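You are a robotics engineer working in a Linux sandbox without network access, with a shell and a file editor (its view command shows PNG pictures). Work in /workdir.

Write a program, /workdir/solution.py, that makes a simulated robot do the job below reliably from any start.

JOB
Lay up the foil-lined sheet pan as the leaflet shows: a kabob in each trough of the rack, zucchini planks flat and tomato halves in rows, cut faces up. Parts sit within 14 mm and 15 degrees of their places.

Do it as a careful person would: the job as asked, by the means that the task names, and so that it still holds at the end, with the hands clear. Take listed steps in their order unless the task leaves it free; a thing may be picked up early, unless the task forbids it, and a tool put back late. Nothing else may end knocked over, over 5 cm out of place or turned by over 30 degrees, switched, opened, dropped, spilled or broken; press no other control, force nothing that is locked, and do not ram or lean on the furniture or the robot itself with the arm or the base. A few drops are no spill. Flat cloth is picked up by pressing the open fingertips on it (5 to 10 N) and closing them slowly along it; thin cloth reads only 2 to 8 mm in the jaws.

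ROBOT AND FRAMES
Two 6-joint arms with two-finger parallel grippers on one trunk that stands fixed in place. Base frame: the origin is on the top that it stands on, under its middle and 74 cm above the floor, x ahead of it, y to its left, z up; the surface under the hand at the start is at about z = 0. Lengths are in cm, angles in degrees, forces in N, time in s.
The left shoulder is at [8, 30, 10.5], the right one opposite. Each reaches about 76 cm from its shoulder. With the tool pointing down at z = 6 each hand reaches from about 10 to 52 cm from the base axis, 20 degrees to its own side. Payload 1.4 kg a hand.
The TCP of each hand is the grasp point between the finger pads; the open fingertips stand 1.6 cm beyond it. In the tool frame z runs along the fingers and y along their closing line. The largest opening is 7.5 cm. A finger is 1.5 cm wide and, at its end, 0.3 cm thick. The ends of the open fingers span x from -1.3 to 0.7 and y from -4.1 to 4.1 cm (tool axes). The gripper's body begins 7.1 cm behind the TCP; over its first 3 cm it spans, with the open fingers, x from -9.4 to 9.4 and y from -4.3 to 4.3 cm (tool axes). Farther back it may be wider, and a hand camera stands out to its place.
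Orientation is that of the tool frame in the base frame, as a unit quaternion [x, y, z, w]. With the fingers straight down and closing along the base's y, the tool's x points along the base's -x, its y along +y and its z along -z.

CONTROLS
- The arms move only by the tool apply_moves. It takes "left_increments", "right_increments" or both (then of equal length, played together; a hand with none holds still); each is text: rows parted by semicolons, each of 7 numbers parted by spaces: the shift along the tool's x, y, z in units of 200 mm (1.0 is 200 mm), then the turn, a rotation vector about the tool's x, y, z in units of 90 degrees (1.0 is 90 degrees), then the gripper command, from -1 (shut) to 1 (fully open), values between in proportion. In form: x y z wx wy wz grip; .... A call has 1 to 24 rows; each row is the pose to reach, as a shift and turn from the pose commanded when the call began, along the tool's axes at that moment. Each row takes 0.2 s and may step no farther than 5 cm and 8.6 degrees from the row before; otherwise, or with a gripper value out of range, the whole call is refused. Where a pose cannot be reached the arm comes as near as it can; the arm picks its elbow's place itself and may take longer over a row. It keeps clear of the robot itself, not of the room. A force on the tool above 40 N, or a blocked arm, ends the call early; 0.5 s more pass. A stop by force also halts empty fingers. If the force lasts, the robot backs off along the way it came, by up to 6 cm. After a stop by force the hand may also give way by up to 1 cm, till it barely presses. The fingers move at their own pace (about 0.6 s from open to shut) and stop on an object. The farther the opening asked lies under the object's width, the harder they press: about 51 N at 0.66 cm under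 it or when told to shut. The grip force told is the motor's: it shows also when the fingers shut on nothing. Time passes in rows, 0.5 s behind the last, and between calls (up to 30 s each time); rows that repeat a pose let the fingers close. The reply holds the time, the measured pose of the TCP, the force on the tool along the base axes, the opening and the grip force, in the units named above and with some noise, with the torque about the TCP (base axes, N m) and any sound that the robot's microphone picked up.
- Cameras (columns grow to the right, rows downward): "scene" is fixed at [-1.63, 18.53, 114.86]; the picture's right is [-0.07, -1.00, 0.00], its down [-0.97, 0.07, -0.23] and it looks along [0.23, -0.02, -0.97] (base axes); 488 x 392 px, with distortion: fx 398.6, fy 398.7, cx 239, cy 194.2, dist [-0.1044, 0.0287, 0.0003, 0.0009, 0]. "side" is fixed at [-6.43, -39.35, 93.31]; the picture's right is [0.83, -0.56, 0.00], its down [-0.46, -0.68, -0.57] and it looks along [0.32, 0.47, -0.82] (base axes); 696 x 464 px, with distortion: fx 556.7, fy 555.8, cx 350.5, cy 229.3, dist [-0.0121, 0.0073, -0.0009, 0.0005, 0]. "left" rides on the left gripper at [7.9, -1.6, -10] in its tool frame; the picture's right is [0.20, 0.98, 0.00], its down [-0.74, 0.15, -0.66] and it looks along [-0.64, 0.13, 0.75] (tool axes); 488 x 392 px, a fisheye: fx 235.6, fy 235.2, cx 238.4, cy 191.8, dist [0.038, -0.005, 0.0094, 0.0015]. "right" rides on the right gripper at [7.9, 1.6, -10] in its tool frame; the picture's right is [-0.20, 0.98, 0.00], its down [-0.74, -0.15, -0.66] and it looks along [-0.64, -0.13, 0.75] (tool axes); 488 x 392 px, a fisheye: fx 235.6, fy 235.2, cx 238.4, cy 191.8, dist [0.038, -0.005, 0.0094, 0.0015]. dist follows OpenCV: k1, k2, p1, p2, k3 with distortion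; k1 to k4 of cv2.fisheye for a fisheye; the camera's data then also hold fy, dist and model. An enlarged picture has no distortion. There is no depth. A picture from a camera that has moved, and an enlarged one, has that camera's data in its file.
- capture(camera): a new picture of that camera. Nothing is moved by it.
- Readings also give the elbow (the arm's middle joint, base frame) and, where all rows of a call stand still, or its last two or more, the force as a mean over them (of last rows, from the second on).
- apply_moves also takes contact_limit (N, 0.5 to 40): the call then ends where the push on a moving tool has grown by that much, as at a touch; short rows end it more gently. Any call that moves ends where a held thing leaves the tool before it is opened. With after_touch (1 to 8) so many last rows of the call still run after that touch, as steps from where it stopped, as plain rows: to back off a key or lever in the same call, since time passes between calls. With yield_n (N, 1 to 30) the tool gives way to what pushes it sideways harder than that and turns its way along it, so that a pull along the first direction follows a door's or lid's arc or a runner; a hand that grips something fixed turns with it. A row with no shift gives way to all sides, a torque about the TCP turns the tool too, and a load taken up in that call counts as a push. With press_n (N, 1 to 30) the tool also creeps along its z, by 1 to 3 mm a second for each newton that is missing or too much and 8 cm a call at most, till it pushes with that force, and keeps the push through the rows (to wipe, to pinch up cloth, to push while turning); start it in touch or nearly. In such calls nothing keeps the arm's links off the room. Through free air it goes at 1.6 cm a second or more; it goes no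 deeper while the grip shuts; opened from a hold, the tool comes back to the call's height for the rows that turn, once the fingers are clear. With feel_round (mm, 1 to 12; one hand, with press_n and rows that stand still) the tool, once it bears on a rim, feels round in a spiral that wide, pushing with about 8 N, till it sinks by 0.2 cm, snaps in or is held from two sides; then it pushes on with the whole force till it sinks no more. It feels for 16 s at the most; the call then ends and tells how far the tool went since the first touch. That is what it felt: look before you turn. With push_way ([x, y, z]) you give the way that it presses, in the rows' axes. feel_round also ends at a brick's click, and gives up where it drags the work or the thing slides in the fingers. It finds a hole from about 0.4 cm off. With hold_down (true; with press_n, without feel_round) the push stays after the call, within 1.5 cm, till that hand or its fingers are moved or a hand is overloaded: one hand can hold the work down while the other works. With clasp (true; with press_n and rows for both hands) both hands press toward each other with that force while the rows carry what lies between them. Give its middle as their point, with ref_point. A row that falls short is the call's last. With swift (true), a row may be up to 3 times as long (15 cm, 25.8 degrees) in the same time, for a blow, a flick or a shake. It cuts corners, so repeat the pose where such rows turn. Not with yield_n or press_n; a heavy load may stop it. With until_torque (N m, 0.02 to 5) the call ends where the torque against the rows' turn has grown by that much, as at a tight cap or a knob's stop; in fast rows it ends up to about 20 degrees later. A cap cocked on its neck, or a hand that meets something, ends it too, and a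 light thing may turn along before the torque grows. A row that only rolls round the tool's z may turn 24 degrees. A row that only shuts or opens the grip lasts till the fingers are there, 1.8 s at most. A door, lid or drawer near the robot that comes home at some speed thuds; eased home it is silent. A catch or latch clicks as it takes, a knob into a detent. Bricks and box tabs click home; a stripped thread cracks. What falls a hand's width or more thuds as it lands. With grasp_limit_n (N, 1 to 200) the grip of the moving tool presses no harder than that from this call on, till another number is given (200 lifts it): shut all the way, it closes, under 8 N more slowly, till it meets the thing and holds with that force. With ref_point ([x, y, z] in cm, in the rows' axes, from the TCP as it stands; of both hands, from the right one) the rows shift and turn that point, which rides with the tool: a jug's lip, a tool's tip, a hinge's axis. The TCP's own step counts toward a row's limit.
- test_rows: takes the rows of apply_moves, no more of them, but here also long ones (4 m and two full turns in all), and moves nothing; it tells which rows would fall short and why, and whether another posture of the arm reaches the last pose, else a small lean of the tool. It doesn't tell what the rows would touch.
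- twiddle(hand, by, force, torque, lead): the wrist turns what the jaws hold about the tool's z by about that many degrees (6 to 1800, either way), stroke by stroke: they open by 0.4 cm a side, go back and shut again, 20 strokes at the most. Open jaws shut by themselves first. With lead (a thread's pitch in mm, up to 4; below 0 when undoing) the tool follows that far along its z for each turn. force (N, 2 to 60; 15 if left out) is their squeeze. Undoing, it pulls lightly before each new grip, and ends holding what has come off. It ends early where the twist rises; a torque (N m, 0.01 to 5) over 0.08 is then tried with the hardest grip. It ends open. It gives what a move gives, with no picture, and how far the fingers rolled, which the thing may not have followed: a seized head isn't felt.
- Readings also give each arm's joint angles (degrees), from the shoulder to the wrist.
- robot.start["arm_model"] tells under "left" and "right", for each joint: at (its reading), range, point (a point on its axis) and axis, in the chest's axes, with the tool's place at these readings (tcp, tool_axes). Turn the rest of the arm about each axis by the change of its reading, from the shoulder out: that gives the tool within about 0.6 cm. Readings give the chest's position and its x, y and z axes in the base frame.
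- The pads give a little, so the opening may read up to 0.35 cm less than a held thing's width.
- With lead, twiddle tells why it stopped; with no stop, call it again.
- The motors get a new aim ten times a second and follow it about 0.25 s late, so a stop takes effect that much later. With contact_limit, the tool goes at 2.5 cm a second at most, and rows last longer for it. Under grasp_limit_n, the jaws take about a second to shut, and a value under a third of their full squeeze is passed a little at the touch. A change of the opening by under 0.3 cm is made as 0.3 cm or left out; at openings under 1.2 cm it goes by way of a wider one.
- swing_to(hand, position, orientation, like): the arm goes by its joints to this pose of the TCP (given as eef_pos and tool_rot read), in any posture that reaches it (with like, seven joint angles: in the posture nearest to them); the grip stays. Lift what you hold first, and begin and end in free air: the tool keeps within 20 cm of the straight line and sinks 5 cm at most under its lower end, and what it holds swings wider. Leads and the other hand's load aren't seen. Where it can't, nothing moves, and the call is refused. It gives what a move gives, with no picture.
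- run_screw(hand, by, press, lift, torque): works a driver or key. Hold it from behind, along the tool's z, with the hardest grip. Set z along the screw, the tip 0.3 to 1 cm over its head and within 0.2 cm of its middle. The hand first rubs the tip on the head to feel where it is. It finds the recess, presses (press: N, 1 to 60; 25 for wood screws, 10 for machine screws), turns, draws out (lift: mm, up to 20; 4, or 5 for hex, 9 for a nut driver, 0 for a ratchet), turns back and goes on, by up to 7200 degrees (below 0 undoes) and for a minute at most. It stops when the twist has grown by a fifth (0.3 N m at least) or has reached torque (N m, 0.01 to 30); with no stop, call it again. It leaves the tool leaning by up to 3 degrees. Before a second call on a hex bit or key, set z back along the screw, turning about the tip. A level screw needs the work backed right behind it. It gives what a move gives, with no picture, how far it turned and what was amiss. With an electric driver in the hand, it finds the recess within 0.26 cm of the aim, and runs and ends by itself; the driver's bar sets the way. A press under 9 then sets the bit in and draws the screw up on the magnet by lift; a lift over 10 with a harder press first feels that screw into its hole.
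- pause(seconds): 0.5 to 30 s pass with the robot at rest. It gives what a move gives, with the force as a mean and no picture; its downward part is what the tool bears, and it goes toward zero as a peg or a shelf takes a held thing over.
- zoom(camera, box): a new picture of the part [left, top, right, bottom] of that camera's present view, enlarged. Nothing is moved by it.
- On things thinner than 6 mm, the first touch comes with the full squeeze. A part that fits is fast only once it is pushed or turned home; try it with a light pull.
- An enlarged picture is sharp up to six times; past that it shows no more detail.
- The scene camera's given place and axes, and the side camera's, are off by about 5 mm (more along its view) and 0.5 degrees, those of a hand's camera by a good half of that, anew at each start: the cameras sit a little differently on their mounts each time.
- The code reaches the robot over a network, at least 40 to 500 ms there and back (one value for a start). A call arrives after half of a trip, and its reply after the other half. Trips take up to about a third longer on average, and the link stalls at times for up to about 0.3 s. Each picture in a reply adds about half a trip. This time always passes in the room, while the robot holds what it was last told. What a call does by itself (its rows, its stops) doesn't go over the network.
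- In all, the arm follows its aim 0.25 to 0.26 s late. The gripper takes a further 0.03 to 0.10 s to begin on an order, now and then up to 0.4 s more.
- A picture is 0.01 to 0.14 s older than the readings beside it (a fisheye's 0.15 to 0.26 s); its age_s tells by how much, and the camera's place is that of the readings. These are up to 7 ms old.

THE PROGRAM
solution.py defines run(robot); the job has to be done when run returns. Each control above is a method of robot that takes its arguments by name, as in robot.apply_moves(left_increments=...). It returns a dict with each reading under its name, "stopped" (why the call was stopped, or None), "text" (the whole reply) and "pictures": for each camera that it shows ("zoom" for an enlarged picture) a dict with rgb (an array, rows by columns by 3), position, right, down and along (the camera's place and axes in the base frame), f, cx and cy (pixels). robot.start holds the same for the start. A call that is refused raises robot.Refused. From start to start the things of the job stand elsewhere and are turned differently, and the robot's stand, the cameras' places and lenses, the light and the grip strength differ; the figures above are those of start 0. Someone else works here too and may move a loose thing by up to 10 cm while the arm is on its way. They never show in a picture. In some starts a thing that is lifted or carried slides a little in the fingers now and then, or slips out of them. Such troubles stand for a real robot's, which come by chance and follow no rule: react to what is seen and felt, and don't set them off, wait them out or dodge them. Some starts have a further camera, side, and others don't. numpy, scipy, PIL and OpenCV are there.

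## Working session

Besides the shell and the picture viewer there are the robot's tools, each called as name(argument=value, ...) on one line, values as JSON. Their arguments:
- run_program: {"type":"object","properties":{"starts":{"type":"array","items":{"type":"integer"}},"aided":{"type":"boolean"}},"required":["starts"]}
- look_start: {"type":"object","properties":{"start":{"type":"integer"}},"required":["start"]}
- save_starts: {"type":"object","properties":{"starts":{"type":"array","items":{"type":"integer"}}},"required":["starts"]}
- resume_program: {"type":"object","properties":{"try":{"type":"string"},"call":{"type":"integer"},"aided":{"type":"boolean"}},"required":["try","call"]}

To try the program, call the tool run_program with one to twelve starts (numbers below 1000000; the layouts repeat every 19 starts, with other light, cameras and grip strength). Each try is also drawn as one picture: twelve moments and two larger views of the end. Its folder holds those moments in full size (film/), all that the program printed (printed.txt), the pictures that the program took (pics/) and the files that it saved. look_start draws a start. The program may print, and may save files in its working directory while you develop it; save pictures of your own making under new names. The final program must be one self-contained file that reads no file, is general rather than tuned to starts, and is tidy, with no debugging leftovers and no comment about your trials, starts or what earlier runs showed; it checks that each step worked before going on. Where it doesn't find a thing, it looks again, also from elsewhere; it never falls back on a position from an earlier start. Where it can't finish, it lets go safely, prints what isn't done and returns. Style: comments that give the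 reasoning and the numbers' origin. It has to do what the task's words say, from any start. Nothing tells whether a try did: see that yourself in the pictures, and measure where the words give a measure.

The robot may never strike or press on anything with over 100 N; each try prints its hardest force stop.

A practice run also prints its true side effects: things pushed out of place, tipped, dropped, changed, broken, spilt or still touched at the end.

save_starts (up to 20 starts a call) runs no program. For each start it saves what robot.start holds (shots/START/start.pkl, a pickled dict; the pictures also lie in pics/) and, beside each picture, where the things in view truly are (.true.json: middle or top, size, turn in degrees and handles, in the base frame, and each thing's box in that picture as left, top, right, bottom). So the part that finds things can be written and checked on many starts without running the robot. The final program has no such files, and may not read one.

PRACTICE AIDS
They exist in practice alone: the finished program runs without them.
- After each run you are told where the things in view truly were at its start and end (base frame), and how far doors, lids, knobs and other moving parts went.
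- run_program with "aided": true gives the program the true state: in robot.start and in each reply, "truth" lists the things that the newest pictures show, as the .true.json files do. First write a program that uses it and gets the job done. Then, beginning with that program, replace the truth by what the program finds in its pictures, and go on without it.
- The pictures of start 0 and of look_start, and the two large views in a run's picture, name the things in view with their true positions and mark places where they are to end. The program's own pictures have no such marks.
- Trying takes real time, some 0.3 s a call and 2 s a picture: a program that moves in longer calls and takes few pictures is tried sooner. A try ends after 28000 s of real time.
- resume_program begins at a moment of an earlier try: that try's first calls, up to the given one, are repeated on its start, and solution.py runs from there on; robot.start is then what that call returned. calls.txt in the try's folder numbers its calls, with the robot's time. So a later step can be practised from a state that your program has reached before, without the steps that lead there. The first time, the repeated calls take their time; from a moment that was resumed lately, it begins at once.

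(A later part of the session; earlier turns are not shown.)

```bash
cd /workdir && ls && wc -l src/*.py && cat build.py
```

```text
a1.py
a2.py
a3.py
a4.py
a5.py
a6.py
a7.py
b1.py
b2.py
b3.py
blind.py
build.py
c1.py
c10.py
c11.py
c2.py
c3.py
c4.py
c5.py
c6.py
c7.py
c8.py
c9.py
cam.py
d1.py
d1.txt
d2.py
d2.txt
d3.py
d3.txt
dev.py
ds.py
e1.py
e2.py
e3.py
e4.py
e5.py
e6.py
e7.py
e8.py
ev.py
g1.py
g2.py
g3.py
g4.py
g5.py
g6.py
g7.py
g8.py
glare.pkl
k1.py
k2.py
k3.py
k4.py
k5.py
kin.py
lib.py
lib_green.py
lib_old.py
lib_oldred.py
log.txt
m.png
m1.py
m2.png
m2.py
m3.py
m4.py
m5.py
m6.py
mont.py
nohome.pkl
o1.py
o1.txt
o2.py
o2.txt
o3.py
o4.py
o5.py
o6.py
o7.py
o8.py
o9.py
p1.py
p2.py
p3.py
p4.py
p5.py
p6.py
pandata.pkl
pics
poses.pkl
probe.py
q1.py
q2.py
q3.py
r1.py
r2.py
r3.py
r4.py
r5.py
r6.py
r7.py
rackviews.pkl
reachX.pkl
rect_leaf.py
runs
s1.py
s2.py
s3.py
s4.py
s5.py
s6.py
s7.py
shim.py
shots
solution.py
src
src_058
st.sh
start0
sub.py
t1.py
t2.py
t3.py
tl.py
truth.py
v
vis.py
x1.py
   63 src/p0_base.py
  118 src/p1_things.py
  211 src/p2_view.py
  249 src/p3_survey.py
  294 src/p4_arm.py
  337 src/p5_plan.py
  457 src/p6_job.py
 1729 total
import glob,sys,re
parts=sorted(glob.glob('/workdir/src/p*.py'))
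src=''.join(open(p).read() for p in parts)
clean=''.join(l for l in src.splitlines(True) if not l.rstrip().endswith('#D'))
open('/workdir/lib.py','w').write(src+'\ndef log(*a): pass\ndbg_rack=dbg_locate=dbg_seen=dbg_force=dbg_survey=log\n')
if sys.argv[1:]==['final']: open('/workdir/solution.py','w').write(clean)
elif len(sys.argv)>1: open('/workdir/solution.py','w').write(src+''.join('\n'+open(a).read() for a in sys.argv[1:]))
```

```bash
cd /workdir && cat src/p0*.py src/p1*.py src/p2*.py
```

```text
"""Lay up the sheet pan as its leaflet shows: rack, kabobs, zucchini planks, tomato halves.

The work goes in rounds. With both arms parked, the scene camera tells where everything lies; the
first part of the leaflet's order that is not yet in its place is then moved by one hand. A part
that was shifted by someone, slipped or landed badly is simply met again in the next round.

The arms' readings are off by millimetres and degrees, so each hand finds its true pose by fitting
the outlines of the surveyed things to its own picture, and learns its error as it goes.

Lengths are in cm. Angles are in degrees, except in rotation vectors (radians). All places are in
the base frame as the scene camera sees it.
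"""
import collections
import contextlib
import copy
import functools
import itertools

import cv2
import numpy as np
from scipy.spatial.transform import Rotation

# ---------------------------------------------------------------- geometry

UP = np.array([0., 0., 1.])


def turn(vector):
    return Rotation.from_rotvec(np.array(vector, float)).as_matrix()


def turn_vector(R):
    return Rotation.from_matrix(R).as_rotvec()


def about(axis, degrees):
    """Rotation about base axis 0, 1 or 2."""
    c, s = np.cos(np.radians(degrees)), np.sin(np.radians(degrees))
    i, j = (axis + 1) % 3, (axis + 2) % 3
    R = np.eye(3)
    R[i, i], R[i, j], R[j, i], R[j, j] = c, -s, s, c
    return R


def wrap(degrees, period=360):
    return (degrees + period / 2) % period - period / 2


def heading(vector):
    return np.degrees(np.arctan2(vector[1], vector[0]))


def norm(vectors):
    return np.linalg.norm(vectors, axis=-1)


def grid(*axes):
    return np.array(list(itertools.product(*axes)), float)


def ramp(value, low, high):
    return np.clip((value - low) / (high - low), 0, 1)


# ---------------------------------------------------------------- the things

def ring(radius, z):
    a = np.radians(np.arange(0, 360, 15))
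    return np.c_[radius * np.cos(a), radius * np.sin(a), np.full(len(a), z)]


def rounded(a, b, radius, z):
    return np.array([[sx * (a - radius + radius * np.cos(t)), sy * (b - radius + radius * np.sin(t)), z]
                     for sx in (1, -1) for sy in (1, -1) for t in np.radians([0, 30, 60, 90])])


# Convex hulls about each thing's middle, as measured in close pictures. x runs along a kabob or a
# plank, and across the short side of the pan and the platters.
HULL = {
    'tomato': np.vstack([ring(r, 1.15 - d) for d, r in ((0, 2.4), (.7, 2.35), (1.4, 2.), (2., 1.5), (2.3, 1.))]),
    'plank': np.array([[x + .12 * y * s * k, y * s * k, .9 - d] for s in (1, -1)
                       for d, k in ((0, 1), (.6, .97), (1.2, .83), (1.8, .55))
                       for x, y in ((-4.43, 1.75), (0, 1.83), (4.43, 1.75))]),
    'kabob': np.vstack([ring(r, s * x)[:, ::-1] for s in (1, -1)
                        for x, r in ((0, 1.55), (3, 1.5), (4.1, 1.25), (4.8, .8), (5.2, .15))]),
    'rack': grid((-6.2, 6.2), (-9.4, 9.4), (-1.3, 1.3)),
    'platter': np.vstack([rounded(11.5, 14.5, 1.8, .6), rounded(11.5, 14.5, 1.8, .4), rounded(10.7, 13.7, 1.5, -.6)]),
    'pan': np.vstack([rounded(12.3, 17.2, 1.8, 1.), rounded(10.5, 15.3, 1.5, -1.2)]),
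    # A folded card, about the middle of its front foot; x points to the wall behind it.
    'leaflet': np.array([[x, y, z] for x, z in ((0, 0), (15.3, 26.5), (19.3, 0)) for y in (-21, 21)]),
}
HULL['face'] = HULL['plank'][HULL['plank'][:, 2] > .8] * [1, .95, 1]       # a plank's cut face, within the peel
HALF_HEIGHT = {kind: -points[:, 2].min() for kind, points in HULL.items()}
COLOUR = {'tomato': 'red', 'kabob': 'red', 'plank': 'green', 'face': 'flesh',
          'rack': 'sharp', 'fingers': 'sharp', 'pan': 'foil', 'platter': 'pale', 'leaflet': 'pale'}
FOOD = ('kabob', 'plank', 'tomato')
STEPS = ('rack', *FOOD)         # in the leaflet's order

# The rack is four open half-pipes along its x between two end plates.
ROWS = np.array([7.08, 2.36, -2.36, -7.08])
RIM_HALF, RIM_Z, TROUGH_Z = 1.45, .25, -.35

# The points on which each thing may rest.
UNDERSIDE = {
    'tomato': HULL['tomato'][48:],
    'plank': np.vstack([grid(np.linspace(-4.3, 4.3, 21), (-y, y), [z]) for y, z in ((1, -.9), (1.5, -.3))]),
    'kabob': np.array([[x, 0, np.interp(abs(x), (2.5, 4.1, 4.8), (-1.55, -1.25, -.8))] for x in np.linspace(-4.8, 4.8, 25)]),
    'rack': np.vstack([grid((-6.1, 6.1), np.linspace(-9.4, 9.4, 41), [-1.3]), grid(np.linspace(-5.5, 5.5, 21), ROWS, [-.6])]),
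}
# Half sizes, heights of floor and rim, and from how far inside the edge to how far the wall slopes.
TRAYS = {'platter': (11.5, 14.5, .4, 1.2, (.7, 1.6)), 'pan': (12.3, 17.2, .4, 2.4, (1.2, 2.))}

# A finger's two edges as its hand's camera sees them, from the tip up, with the jaws wide open
# (tool axes; averaged over many pictures).
FINGER_EDGES = np.array([[[-.37, 3.75, 1.54], [-1.49, 3.75, .34], [-2.43, 3.75, -.96], [-3.15, 3.75, -2.36]],
                         [[.53, 4.11, 1.54], [.53, 4.31, .34], [.53, 4.56, -.96], [.53, 5.13, -2.36]]])

# Things that are found by straight edges: the ends of each edge, and the points to look at per edge.
LINES = {
    'rack': (np.array([[[-5.4, y + s * RIM_HALF, RIM_Z], [5.4, y + s * RIM_HALF, RIM_Z]] for y in ROWS for s in (1, -1)]
                      + [[[s * 6.05, -9.4, 1.3], [s * 6.05, 9.4, 1.3]] for s in (1, -1)]), 10),
    'fingers': (np.array([edge[i:i + 2] * [1, s, 1] for edge in FINGER_EDGES for i in range(3) for s in (1, -1)]), 4),
}


class Thing:
    def __init__(self, kind, p, R):
        self.kind, self.p, self.R = kind, np.array(p, float), R
        self.quality = 1.                               # how well a picture bore it out

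    @property
    def yaw(self):
        return heading(self.R[:, 0])

    def hull(self):
        return HULL[self.kind] @ self.R.T + self.p

    def local(self, points):
        return (points - self.p) @ self.R

    def seen_from(self, p, R):
        """The thing in the frame that has this pose."""
        return Thing(self.kind, (self.p - p) @ R, R.T @ self.R)

    def covers(self, point):
        """Whether the point lies within 1 cm of the thing's box, seen from above."""
        return (np.abs(self.local(point)) < HULL[self.kind].max(0) + 1)[:2].all()

    def moved(self, motion, pivot):
        """The thing after a shift (motion[:3]) and a turn (motion[3:]) about the pivot."""
        Q = turn(motion[3:])
        return Thing(self.kind, pivot + motion[:3] + Q @ (self.p - pivot), Q @ self.R)

    def outline(self, eye):
        """Points on the edges that show from the eye, and the edges' directions, anticlockwise."""
        if self.kind in LINES:
            ends, count = LINES[self.kind]
            a, b = np.split(ends @ self.R.T + self.p, 2, axis=1)
            points = a + (b - a) * (np.arange(count)[:, None] + .5) / count
            along = np.broadcast_to((b - a) / norm(b - a)[..., None], points.shape)
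            return points.reshape(-1, 3), along.reshape(-1, 3)
        corners = self.hull()
        if self.kind in (*FOOD, 'face'):
            view, step = (self.p - eye) / norm(self.p - eye), .5
        else:
            view, step = -UP, 1.2
        u = np.cross(view, [.31, .72, .62])             # any direction that is not a line of sight
        u /= norm(u)
        rays = corners - eye
        flat = np.c_[rays @ u, rays @ np.cross(u, view)] / np.maximum(rays @ view, .4)[:, None]
        loop = corners[cv2.convexHull(flat.astype(np.float32), returnPoints=False)[:, 0]]
        loop = np.vstack([loop, loop[:1]])
        s = np.r_[0, np.cumsum(norm(np.diff(loop, axis=0)))]
        t = np.arange(step / 2, s[-1], step)
        behind, points, ahead = (np.stack([np.interp((t + d) % s[-1], s, loop[:, i]) for i in range(3)], 1)
                                 for d in (-.15, 0, .15))
        along = (ahead - behind) / norm(ahead - behind)[:, None]
        if self.kind == 'leaflet':                      # higher up, the pale wall is behind it
            return points[points[:, 2] < 5], along[points[:, 2] < 5]
        return points, along


# ---------------------------------------------------------------- pictures

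COUNTER = grid(range(-4, 67, 5), range(-60, 71, 5), [0])       # surely on the counter's top


def sample(image, uv):
    flat = uv.reshape(-1, uv.shape[-2], 2).astype(np.float32)
    return cv2.remap(image, flat[..., 0], flat[..., 1], cv2.INTER_LINEAR, borderValue=0).reshape(uv.shape[:-1])


def colour_maps(rgb, counter):
    """How red, how green and how pale (not wood) each pixel is, from 0 to 1, and its brightness.

    In logarithms of colour ratios, brightness drops out and a colour cast is a mere shift. Wood
    and all grey things lie on one line there, so the pixels that show the counter tell the shift.
    Meat lies 0.28 to one side of that line, tomato more, zucchini 0.26 to the other side; grey
    lies 0.45 along it from wood, and the blue platter 0.6.
    """
    smooth = cv2.GaussianBlur(rgb.astype(np.float32), (0, 0), .7)
    log = np.log(smooth + 8)
    u, v = log[..., 0] - log[..., 1], log[..., 2] - log[..., 1]
    across, along = .8 * u + .6 * v, .8 * v - .6 * u
    lit = (smooth.max(2) > 40) & (smooth.max(2) < 245) & (np.abs(across) < .18)
    wood = lit & counter & (along < -.33)
    if wood.mean() > .03:
        across, along = across - np.median(across[wood]), along - np.median(along[wood])
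    elif lit.any():
        across, along = across - np.median(across[lit]), along + .53    # wood's usual place
    light = np.log(rgb.astype(np.float32).mean(2) + 30)
    green = ramp(-across - .25 * np.maximum(along - .15, 0), .05, .2)
    # Glare washes a plank's colour out to a bright yellow; on the foil it is whiter (v above -0.08).
    yellow = ramp(-across, .03, .07) * ramp(-v, .06, .1) * (smooth[..., 1] > 170) * sheen(green, light)
    green = np.maximum(green, cv2.morphologyEx(yellow, cv2.MORPH_OPEN, np.ones((5, 5))))
    # A mirror image in the foil has its thing's hue but under a third of its strength. The cut face
    # is half as bright again as the rest of a plank.
    red = strongest(ramp(across, .07, .22), np.log(np.maximum(smooth[..., 0] - smooth[..., 1], 0) + 8), -1.2, -.6)
    flesh = strongest(green, cv2.GaussianBlur(light, (0, 0), .7), -.45, -.15)
    return {'red': red, 'green': green, 'flesh': flesh, 'pale': ramp(along, .08, .26), 'light': light, 'glitter': glitter(light)}


def strongest(colour, strength, low, high):
    """The colour map, faded out where the strength is that far under the colour's best within 8 pixels."""
    best = cv2.dilate(strength * cv2.erode(np.float32(colour > .6), np.ones((3, 3))), np.ones((17, 17)))
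    return colour * ramp(strength - best, low, high)


def sheen(green, light):
    """Pixels between green ones that are brighter than these.

    Where the lamp mirrors in a plank's wet face, only the peel along its two sides stays green.
    A plank is up to 80 pixels wide.
    """
    def farther(mask):
        return cv2.distanceTransform((~mask).astype(np.uint8), cv2.DIST_L2, 5) > 40

    between = farther(farther(green > .6))
    return between & (light * cv2.blur(green, (81, 81)) > cv2.blur(green * light, (81, 81)))


def glitter(light):
    """How strongly the brightness changes in every direction at once, from 0 to 1.

    The foil mirrors the room's colours, but its crumpled rim always glitters (0.05 and more),
    while wood, platters and straight edges stay under 0.015.
    """
    dx, dy = cv2.Sobel(light, -1, 1, 0) / 8, cv2.Sobel(light, -1, 0, 1) / 8
    a, b, c = (cv2.GaussianBlur(product, (0, 0), 1.5) for product in (dx * dx, dx * dy, dy * dy))
    least = np.sqrt(np.maximum((a + c) / 2 - np.hypot((a - c) / 2, b), 0))
    return cv2.erode(ramp(least, .015, .05), np.ones((5, 5)))           # takes back the blur's spread


class View:
    """A picture with its camera: a zoom (no distortion), a fixed camera or a hand's fisheye."""

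    def __init__(self, picture):
        self.rgb = picture['rgb']
        self.P = np.array(picture['position'], float)
        u, _, v = np.linalg.svd(np.array([picture['right'], picture['down'], picture['along']], float).T)
        self.R = u @ v
        self.f = np.array([picture['f'], picture.get('fy', picture['f'])])
        self.c = np.array([picture['cx'], picture['cy']])
        self.fisheye = picture.get('model') == 'fisheye'
        self.dist = picture.get('dist')
        self.free = np.ones(self.rgb.shape[:2], np.float32)     # 0 where the hand itself is in the way
        self.maps = colour_maps(self.rgb, self.paint(COUNTER) > 0)
        # Foil is merely pale where it glares or is seen from near by. From afar, the blur makes
        # pale things seem about 2 pixels larger.
        pale = self.maps['pale'] if self.fisheye else cv2.erode(self.maps['pale'], np.ones((5, 5)))
        self.maps['foil'] = np.maximum(self.maps['glitter'], pale)

    def placed(self, P, R):
        view = copy.copy(self)
        view.P, view.R = P, R
        return view

    def project(self, points):
        q = (points - self.P) @ self.R
        k = self.dist
        if self.fisheye:
            r = norm(q[..., :2]) + 1e-9
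            t = np.minimum(np.arctan2(r, q[..., 2]), 1.5)       # far outside the picture anyway
            m = q[..., :2] * (t * np.polyval([*k[3::-1], 1], t * t) / r)[..., None]
        else:
            m = q[..., :2] / np.maximum(q[..., 2:], 1e-3)
            if k is not None:                           # the tangential terms are under 0.2 px
                m = m * np.polyval([k[4], k[1], k[0], 1], np.minimum((m * m).sum(-1), 1))[..., None]
        return m * self.f + self.c

    def margin(self, uv):
        """How many pixels inside the frame."""
        return np.minimum(uv, np.array(self.free.shape[::-1]) - 1 - uv).min(-1)

    def paint(self, points):
        """Mask of the convex hull of the points."""
        mask = np.zeros(self.free.shape, np.uint8)
        cv2.fillConvexPoly(mask, cv2.convexHull(np.round(self.project(points)).clip(-9e3, 9e3).astype(np.int32)), 1)
        return mask

    def masked(self, points):
        """The view without what the points' convex hull covers, and 3 pixels round it."""
        view = copy.copy(self)
        view.free = self.free * (1 - cv2.dilate(self.paint(points), np.ones((7, 7), np.uint8)))
        return view

    def edges(self, colour, points, along, reach):
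        """Looks across each outline point for its edge, about `reach` pixels to either side.

        Returns the outward normals, the edges' offsets in pixels, a belief from 0 to 1 in each,
        and which points can be seen at all.
        """
        uv = self.project(points)
        tangent = self.project(points + .05 * along) - uv
        tangent /= norm(tangent)[:, None] + 1e-9
        normal = np.c_[-tangent[:, 1], tangent[:, 0]]
        half, k = int(2.5 * reach) + 2, max(2, int(reach / 2))
        line = uv[:, None] + (np.arange(-half - k, half + k) + .5)[:, None] * normal[:, None]
        hidden = sample(self.free, line) < .99
        if colour == 'sharp':
            # Bare metal has no colour of its own: take any sudden change of brightness that
            # keeps on along the line, which the foil's crinkles do not.
            light = np.mean([sample(self.maps['light'], line + d * tangent[:, None]) for d in range(-6, 7, 2)], 0)
            change = np.abs(np.diff(light, axis=1))
            change = cv2.GaussianBlur(change, (3, 1), .8) - cv2.blur(change, (9, 1))
            step = ramp(change[:, k - 1:1 - k], 0, .06)
        else:
            total = np.cumsum(np.pad(sample(self.maps[colour], line), ((0, 0), (1, 0))), 1)
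            step = np.maximum(2 * total[:, k:-k] - total[:, :-2 * k] - total[:, 2 * k:], 0) / k
        blocked = np.cumsum(np.pad(hidden, ((0, 0), (1, 0))), 1)
        strength = (step * (blocked[:, 2 * k:] == blocked[:, :-2 * k])) ** 3
        offsets = np.arange(-half, half + 1)
        rated = strength * np.exp(-.5 * (offsets / reach) ** 2)
        peak = strength * (np.abs(offsets - offsets[rated.argmax(1)][:, None]) <= k)
        offset = (peak * offsets).sum(1) / (peak.sum(1) + 1e-9)
        best = rated.max(1)
        return normal, offset, best / (best + .03), ~hidden[:, half + k - 2:half + k + 2].any(1)

    def support(self, thing):
        """The share of the thing's visible outline that has an edge, and the share that is visible."""
        points, along = thing.outline(self.P)
        _, offset, belief, seen = self.edges(COLOUR[thing.kind], points, along, 2)
        return (belief * np.exp(-.5 * (offset / 2) ** 2))[seen].sum() / max(seen.sum(), 1), seen.mean()


def fit(view, things, pivot, cov, reaches, start=None):
    """The rigid motion of the things about the pivot that lays their outlines on the picture's edges.

    cov is what is known of the motion beforehand. The search narrows over `reaches` (pixels).
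    Returns the motion, the information that the picture gave on it, and a score for comparing fits.
    """
    motion = np.zeros(6) if start is None else start
    prior = np.linalg.inv(cov)
    for reach in reaches:
        rows, offsets, weights, score = [], [], [], 0
        for thing in things:
            colour = COLOUR[thing.kind]
            points, along = thing.moved(motion, pivot).outline(view.P)
            normal, offset, belief, seen = view.edges(colour, points, along, reach)
            uv = view.project(points)
            slope = np.stack([((view.project(points + .01 * d) - uv) * normal).sum(1) / .01 for d in np.eye(3)], 1)
            # Outlines are known to about 0.1 cm (food, rack) or 0.2 cm (foil, platters), and
            # neighbouring points share their errors, so each counts as a quarter.
            noise = np.hypot(max(1, reach / 2), norm(slope) * (.15 if colour in ('pale', 'foil') else .06))
            rows.append(np.c_[slope, np.cross(points - pivot - motion[:3], slope)] / noise[:, None])
            offsets.append(offset / noise)
            weights.append(belief * seen / 4)
            score += ((belief * np.exp(-.5 * (offset / noise / 1.3) ** 2) - .3) * seen).sum()
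        J, offsets, weights = np.vstack(rows), np.concatenate(offsets), np.concatenate(weights)
        step = np.zeros(6)
        for _ in range(4):                              # reweighting lets false edges drop out
            w = weights / (1 + (offsets - J @ step) ** 2)
            information = J.T @ (J * w[:, None])
            step = np.linalg.solve(information + prior, J.T @ (w * offsets) - prior @ motion)
        motion = motion + step
    return motion, information, score - motion @ prior @ motion


def spread(shift, degrees):
    """Covariance of a motion from its standard deviations."""
    return np.diag(np.r_[np.ones(3) * shift, np.radians(np.ones(3) * degrees)] ** 2)


def best_fit(view, things, pivot, cov, tries):
    """fit, begun from several guesses so that a neighbouring edge does not catch it."""
    guesses = np.random.default_rng(0).multivariate_normal(np.zeros(6), cov * .7, tries)
    guesses[0] = 0
    wide = np.sqrt(cov[:3, :3].trace() / 3) * view.f[0] / norm(pivot - view.P)
    reaches = np.geomspace(np.clip(1.3 * wide, 4, 14), 2.5, 5)
    rough = max((fit(view, things, pivot, cov, reaches, guess) for guess in guesses), key=lambda result: result[2])
    return fit(view, things, pivot, cov, (2, 2, 1.5), rough[0])
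```

```bash
cd /workdir && cat src/p3*.py
```

```text
# ---------------------------------------------------------------- finding things

class Chart:
    """A raster over the counter as far as the arms reach; rows run along x, columns along y."""
    LOW, HIGH = np.array([-16., -76.]), np.array([80., 88.])

    def __init__(self, cell, low=LOW, high=HIGH):
        self.cell, self.low = cell, np.array(low, float)
        self.shape = tuple(np.ceil((np.array(high) - self.low) / cell).astype(int))

    def place(self, index):
        return self.low + np.array(index) * self.cell

    def index(self, points):
        return np.clip(np.round((points[..., :2] - self.low) / self.cell).astype(int), 0, np.array(self.shape) - 1)

    def points(self, z):
        return np.dstack([self.place(np.indices(self.shape).transpose(1, 2, 0)), np.full(self.shape, z)])

    def paint(self, points):
        mask = np.zeros(self.shape, np.uint8)
        corners = np.round((points[:, 1::-1] - self.low[::-1]) / self.cell * 8).astype(np.int32)
        cv2.fillConvexPoly(mask, cv2.convexHull(corners), 1, shift=3)
        return mask > 0

    def disc(self, radius):
        n = int(radius / self.cell + .5)
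        return cv2.getStructuringElement(cv2.MORPH_ELLIPSE, (2 * n + 1, 2 * n + 1))

    def mosaic(self, views, names, z):
        """The views' maps laid on the plane at height z, each cell from the view it is deepest in,
        and which cells are seen at all."""
        points, depth = self.points(z), np.zeros(self.shape)
        out = {name: np.zeros(self.shape, np.float32) for name in names}
        for view in views:
            uv = view.project(points)
            margin = view.margin(uv) * (sample(view.free, uv) > .99)
            take = margin > depth
            depth[take] = margin[take]
            for name in names:
                out[name][take] = sample(view.maps[name], uv)[take]
        return out, depth > 0

    def match(self, image, pattern, radius, yaws):
        """Best score and yaw per cell for a pattern (x, y -> weights) that is turned through the yaws."""
        n = int(radius / self.cell)
        x, y = np.mgrid[-n:n + 1, -n:n + 1] * self.cell
        best, best_yaw = np.full(self.shape, -9, np.float32), np.zeros(self.shape)
        for yaw in yaws:
            c, s = np.cos(np.radians(yaw)), np.sin(np.radians(yaw))
            score = cv2.filter2D(image, -1, pattern(c * x + s * y, c * y - s * x).astype(np.float32),
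                                 borderType=cv2.BORDER_CONSTANT)
            best_yaw[score > best] = yaw
            best = np.maximum(best, score)
        return best, best_yaw

    def peaks(self, score, yaws, least, apart, most):
        score = score.copy()
        for _ in range(most):
            i = np.unravel_index(score.argmax(), self.shape)
            if score[i] < least:
                return
            yield self.place(i), yaws[i]
            cv2.circle(score, (int(i[1]), int(i[0])), int(apart / self.cell), -9, -1)


def box_pattern(a, b, radius, inner, outer, weight=1.):
    """A rounded box: the mean over a band inside its edge, less that over a band outside."""
    def pattern(x, y):
        x, y = np.abs(x) - a + radius, np.abs(y) - b + radius
        d = np.hypot(np.maximum(x, 0), np.maximum(y, 0)) + np.minimum(np.maximum(x, y), 0) - radius
        inside, outside = (d > inner[0]) & (d < inner[1]), (d > outer[0]) & (d < outer[1])
        return inside / inside.sum() - weight * outside / outside.sum()
    return pattern


def leaflet_pattern(x, y):
    """The foot of the card: pale above its front edge, wood before it and beside its corners."""
    inside = (x > .3) & (x < 2) & (np.abs(y) < 20.5)
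    before = (x < -.3) & (x > -2) & (np.abs(y) < 20.5)
    beside = (x > -.3) & (x < 2) & (np.abs(y) > 21.8) & (np.abs(y) < 25)
    return inside / inside.sum() - .7 * before / before.sum() - .3 * beside / beside.sum()


def clearest(views, thing):
    """The view that holds the thing deepest inside its frame."""
    return max(views, key=lambda view: np.sort(view.margin(view.project(thing.hull())))[len(HULL[thing.kind]) // 8])


def settle(views, thing, shift=.6, degrees=5):
    """The thing, slid and turned on its support to suit the picture, and its outline's support."""
    view = clearest(views, thing)
    cov = spread([shift, shift, .01], [.01, .01, degrees])
    thing = thing.moved(fit(view, [thing], thing.p, cov, (5, 4, 3, 2, 1.5))[0], thing.p)
    support, seen = view.support(thing)
    return thing, support * min(1, seen / .6)


def find_fixtures(views):
    """The pan by its glittering rim; the platters and the leaflet as large pale shapes on the wood."""
    chart = Chart(.5)
    maps = chart.mosaic(views, ['pale', 'foil', 'glitter'], 1.5)[0]
    maps['foil'] = (maps['foil'] + maps['glitter']) / 2                 # a platter is pale too
    found = []
    for kind, pattern, radius, yaws, count in (
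            ('pan', box_pattern(12.3, 17.2, 1.8, (-1.6, -.2), (.4, 1.8)), 24, range(-44, 45, 3), 1),
            ('platter', box_pattern(11.5, 14.5, 1.8, (-1.8, -.3), (.3, 1.8)), 21, range(0, 180, 3), 2),
            ('leaflet', leaflet_pattern, 26, range(-20, 21, 2), 1)):
        score, best_yaw = chart.match(maps[COLOUR[kind]], pattern, radius, yaws)
        for other in found:
            score[norm(chart.points(0)[..., :2] - other.p[:2]) < 13] = 0
            if other.kind == 'pan':
                # The platters stand beside the pan and the leaflet behind it. The pale wall,
                # farther back, would pass for either.
                behind = chart.points(0)[..., 0] - other.p[0]
                score[(behind > 17) if kind == 'platter' else (np.abs(behind - 20) > 14)] = 0
        for xy, yaw in chart.peaks(score, best_yaw, .35, 18, count):
            found.append(settle(views, Thing(kind, [*xy, HALF_HEIGHT[kind]], about(2, yaw)), .8, 2)[0])
    return found


def floor_at(things, points, inset=0.):
    """Height of what a thing would rest on: the counter, a platter, the pan or their rims (less the inset)."""
    z = np.zeros(points.shape[:-1])
    for thing in things:
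        if thing.kind in TRAYS:
            a, b, floor, rim, slope = TRAYS[thing.kind]
            q = np.abs(thing.local(points))
            inside = np.minimum(a - q[..., 0], b - q[..., 1])
            z = np.maximum(z, (inside > inset) * (floor + (rim - floor) * (1 - ramp(inside, *slope))))
    return z


SLOPES = grid(*[np.linspace(-.4, .4, 41)] * 2)


def rest(things, kind, xy, yaw):
    """A thing of that kind lying there, as low as it can: tilted where an edge holds up one end."""
    thing = Thing(kind, [*xy, 0], about(2, yaw))
    under = UNDERSIDE[kind]
    points = under @ thing.R.T + thing.p
    z = floor_at(things, points, .4)                    # what overlaps a rim by less is more likely beside it
    for rack in things:
        if rack.kind == 'rack' and kind != 'rack':
            x, y, _ = np.abs(rack.local(points)).T
            top = np.where(np.abs(y[:, None] - ROWS).min(1) < .8, TROUGH_Z, RIM_Z - .1)
            z = np.where((x < 6.3) & (y < 8.7), rack.p[2] + np.where(x > 5.85, 1.3, top), z)
    slopes = SLOPES if np.ptp(z) > .02 else np.zeros((1, 2))
    heights = (z - under[:, 2] - slopes @ under[:, :2].T).max(1)
    best = (heights + .3 * norm(slopes)).argmin()       # in doubt, level
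    return Thing(kind, [*xy, heights[best]], thing.R @ turn([slopes[best, 1], -slopes[best, 0], 0]))


def rack_cues(light, red, high_light, high_red, cell):
    """Maps of the signs that the rack's middle is at a cell, its troughs running down the rows.

    Bright streaks in the troughs are straight edges just like the rims, and stronger. So it also
    counts that the troughs are streaked and smooth (or hold kabobs) and the gaps between them are
    not, and that the end plates end where they should.
    """
    def cells(length):
        return int(length / cell) | 1

    def slope(image):
        return cv2.Sobel(image, -1, 1, 0, ksize=1) / cell

    def soften(strength, half):
        return strength / (strength + half)

    def mean_at(image, rows, columns, width=0):
        image = cv2.blur(image, (cells(width), 1))
        return np.mean([np.roll(image, (-round(r / cell), -round(c / cell)), (0, 1)) for r in rows for c in columns], 0)

    straight = np.abs(cv2.blur(slope(light), (1, cells(10))))
    sharp = cv2.dilate(np.maximum(straight - cv2.blur(straight, (cells(.7), 1)), 0), np.ones((1, cells(.25))))
    rough = cv2.blur(soften(np.abs(cv2.GaussianBlur(slope(light.T).T, (0, 0), .1 / cell)), .2) * (1 - red), (1, cells(9)))
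    plates = soften(cv2.dilate(np.abs(cv2.blur(slope(high_light.T).T, (cells(2.2), 1))), np.ones((cells(.4), 1))), .4)
    streaks = np.maximum(soften(straight, .4), cv2.blur(high_red, (1, cells(9))))
    gaps = (-9.4, -4.72, 0, 4.72, 9.4)
    return np.array([mean_at(soften(sharp, .2), [0], np.r_[ROWS - RIM_HALF, ROWS + RIM_HALF]),
                     mean_at(streaks, [0], ROWS, 2.8), mean_at(streaks, [0], gaps, 1.1),
                     mean_at(rough, [0], ROWS, 2.5), mean_at(rough, [0], gaps, 1.3),
                     mean_at(plates, (-6.05, 6.05), (-8.2, -4.7, 0, 4.7, 8.2)),
                     mean_at(plates, (-6.05, 6.05), (-10.9, 10.9))])


RACK_WEIGHTS = np.array([1, 1, -1, -2, 1.5, 1, -.5], np.float32)


def find_rack(views, fixtures, chart, yaws, expected=None):
    """The rack within the chart, and how well it matches. In doubt it is where it is expected."""
    # At the height of the troughs' rims, and at that of the kabobs and the end plates' upper edges.
    maps = [image for z in (2.05, 3.05) for image in chart.mosaic(views, ['light', 'red'], z)[0].values()]
    size = int(np.hypot(*chart.shape))
    found = []
    for yaw in yaws:
        M = cv2.getRotationMatrix2D((chart.shape[1] / 2, chart.shape[0] / 2), -yaw, 1)
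        M[:, 2] += (size - np.array(chart.shape[::-1])) / 2
        turned = [cv2.warpAffine(image, M, (size, size), borderMode=cv2.BORDER_REPLICATE) for image in maps]
        score = np.tensordot(RACK_WEIGHTS, rack_cues(*turned, chart.cell), 1)
        if expected is not None:
            away = norm(np.indices(score.shape).T - M @ [*chart.index(expected.p)[::-1], 1]) * chart.cell
            score += .25 * np.exp(-(away / .55) ** 2 - ((yaw - expected.yaw) / 2.5) ** 2)
        _, best, _, at = cv2.minMaxLoc(score)
        found.append((best, chart.place((cv2.invertAffineTransform(M) @ [*at, 1])[::-1]), yaw))
    best, xy, yaw = max(found, key=lambda item: item[0])
    return settle(views, rest(fixtures, 'rack', xy, yaw), .15, 1)[0], best


def find_food(views, fixtures, credible):
    """Every credible kabob, plank and tomato in sight, and the points that the red-checked towel covers.

    A plank is found by its cut face: seen at a slant, a row of whole planks is one green patch.
    """
    chart = Chart(.25)
    for card in fixtures:
        if card.kind == 'leaflet':                      # it hides things, and its drawings have the food's colours
            views = [view.masked(card.hull()) for view in views]
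    maps, seen = chart.mosaic(views, ['red', 'flesh'], 2.)
    candidates = []
    for kind, shape, pattern, yaws in (
            ('tomato', 'tomato', box_pattern(2.4, 2.4, 2.4, (-9, -.4), (.5, 1.1), .7), [0]),
            ('kabob', 'kabob', box_pattern(5.2, 1.55, 1.55, (-9, -.3), (.4, 1.), .7), range(0, 180, 10)),
            ('plank', 'face', box_pattern(4.5, 1.75, .3, (-9, -.3), (.3, .9), .7), range(0, 180, 10))):
        image = maps[COLOUR[shape]]
        for xy, yaw in chart.peaks(*chart.match(image, pattern, 7, yaws), .3, 3.2, 14):
            if norm(xy - views[0].P[:2]) > 2 * views[0].P[2]:           # seen too flatly to be trusted
                continue
            thing = rest(fixtures, kind, xy, yaw)
            thing, support = settle(views, Thing(shape, thing.p, thing.R))
            area = chart.paint(thing.p + (thing.hull() - thing.p) * .85)
            thing = rest(fixtures, kind, thing.p[:2], thing.yaw)
            thing.quality = support * image[area].sum() / max(seen[area].sum(), .4 * area.sum(), 1)
            candidates.append(thing)
    food, taken = [], np.zeros(chart.shape, bool)
    for thing in sorted(filter(credible, candidates), key=lambda thing: -thing.quality):
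        area = chart.paint(thing.hull())
        if taken[area].mean() < .4:
            food.append(thing)
            taken |= area
    beside = cv2.dilate(taken.astype(np.uint8), chart.disc(2.5)) > 0
    for pan in fixtures:
        if pan.kind == 'pan':                           # the foil mirrors what lies on it
            beside |= chart.paint(pan.hull())
    red = cv2.morphologyEx(((maps['red'] > .6) & ~beside).astype(np.uint8), cv2.MORPH_OPEN, chart.disc(.5))
    count, labels, stats, _ = cv2.connectedComponentsWithStats(cv2.morphologyEx(red, cv2.MORPH_CLOSE, chart.disc(2)))
    large = [i for i in range(1, count) if stats[i, cv2.CC_STAT_AREA] * chart.cell ** 2 > 60]
    return food, chart.points(0)[np.isin(labels, large) & ~beside]
```

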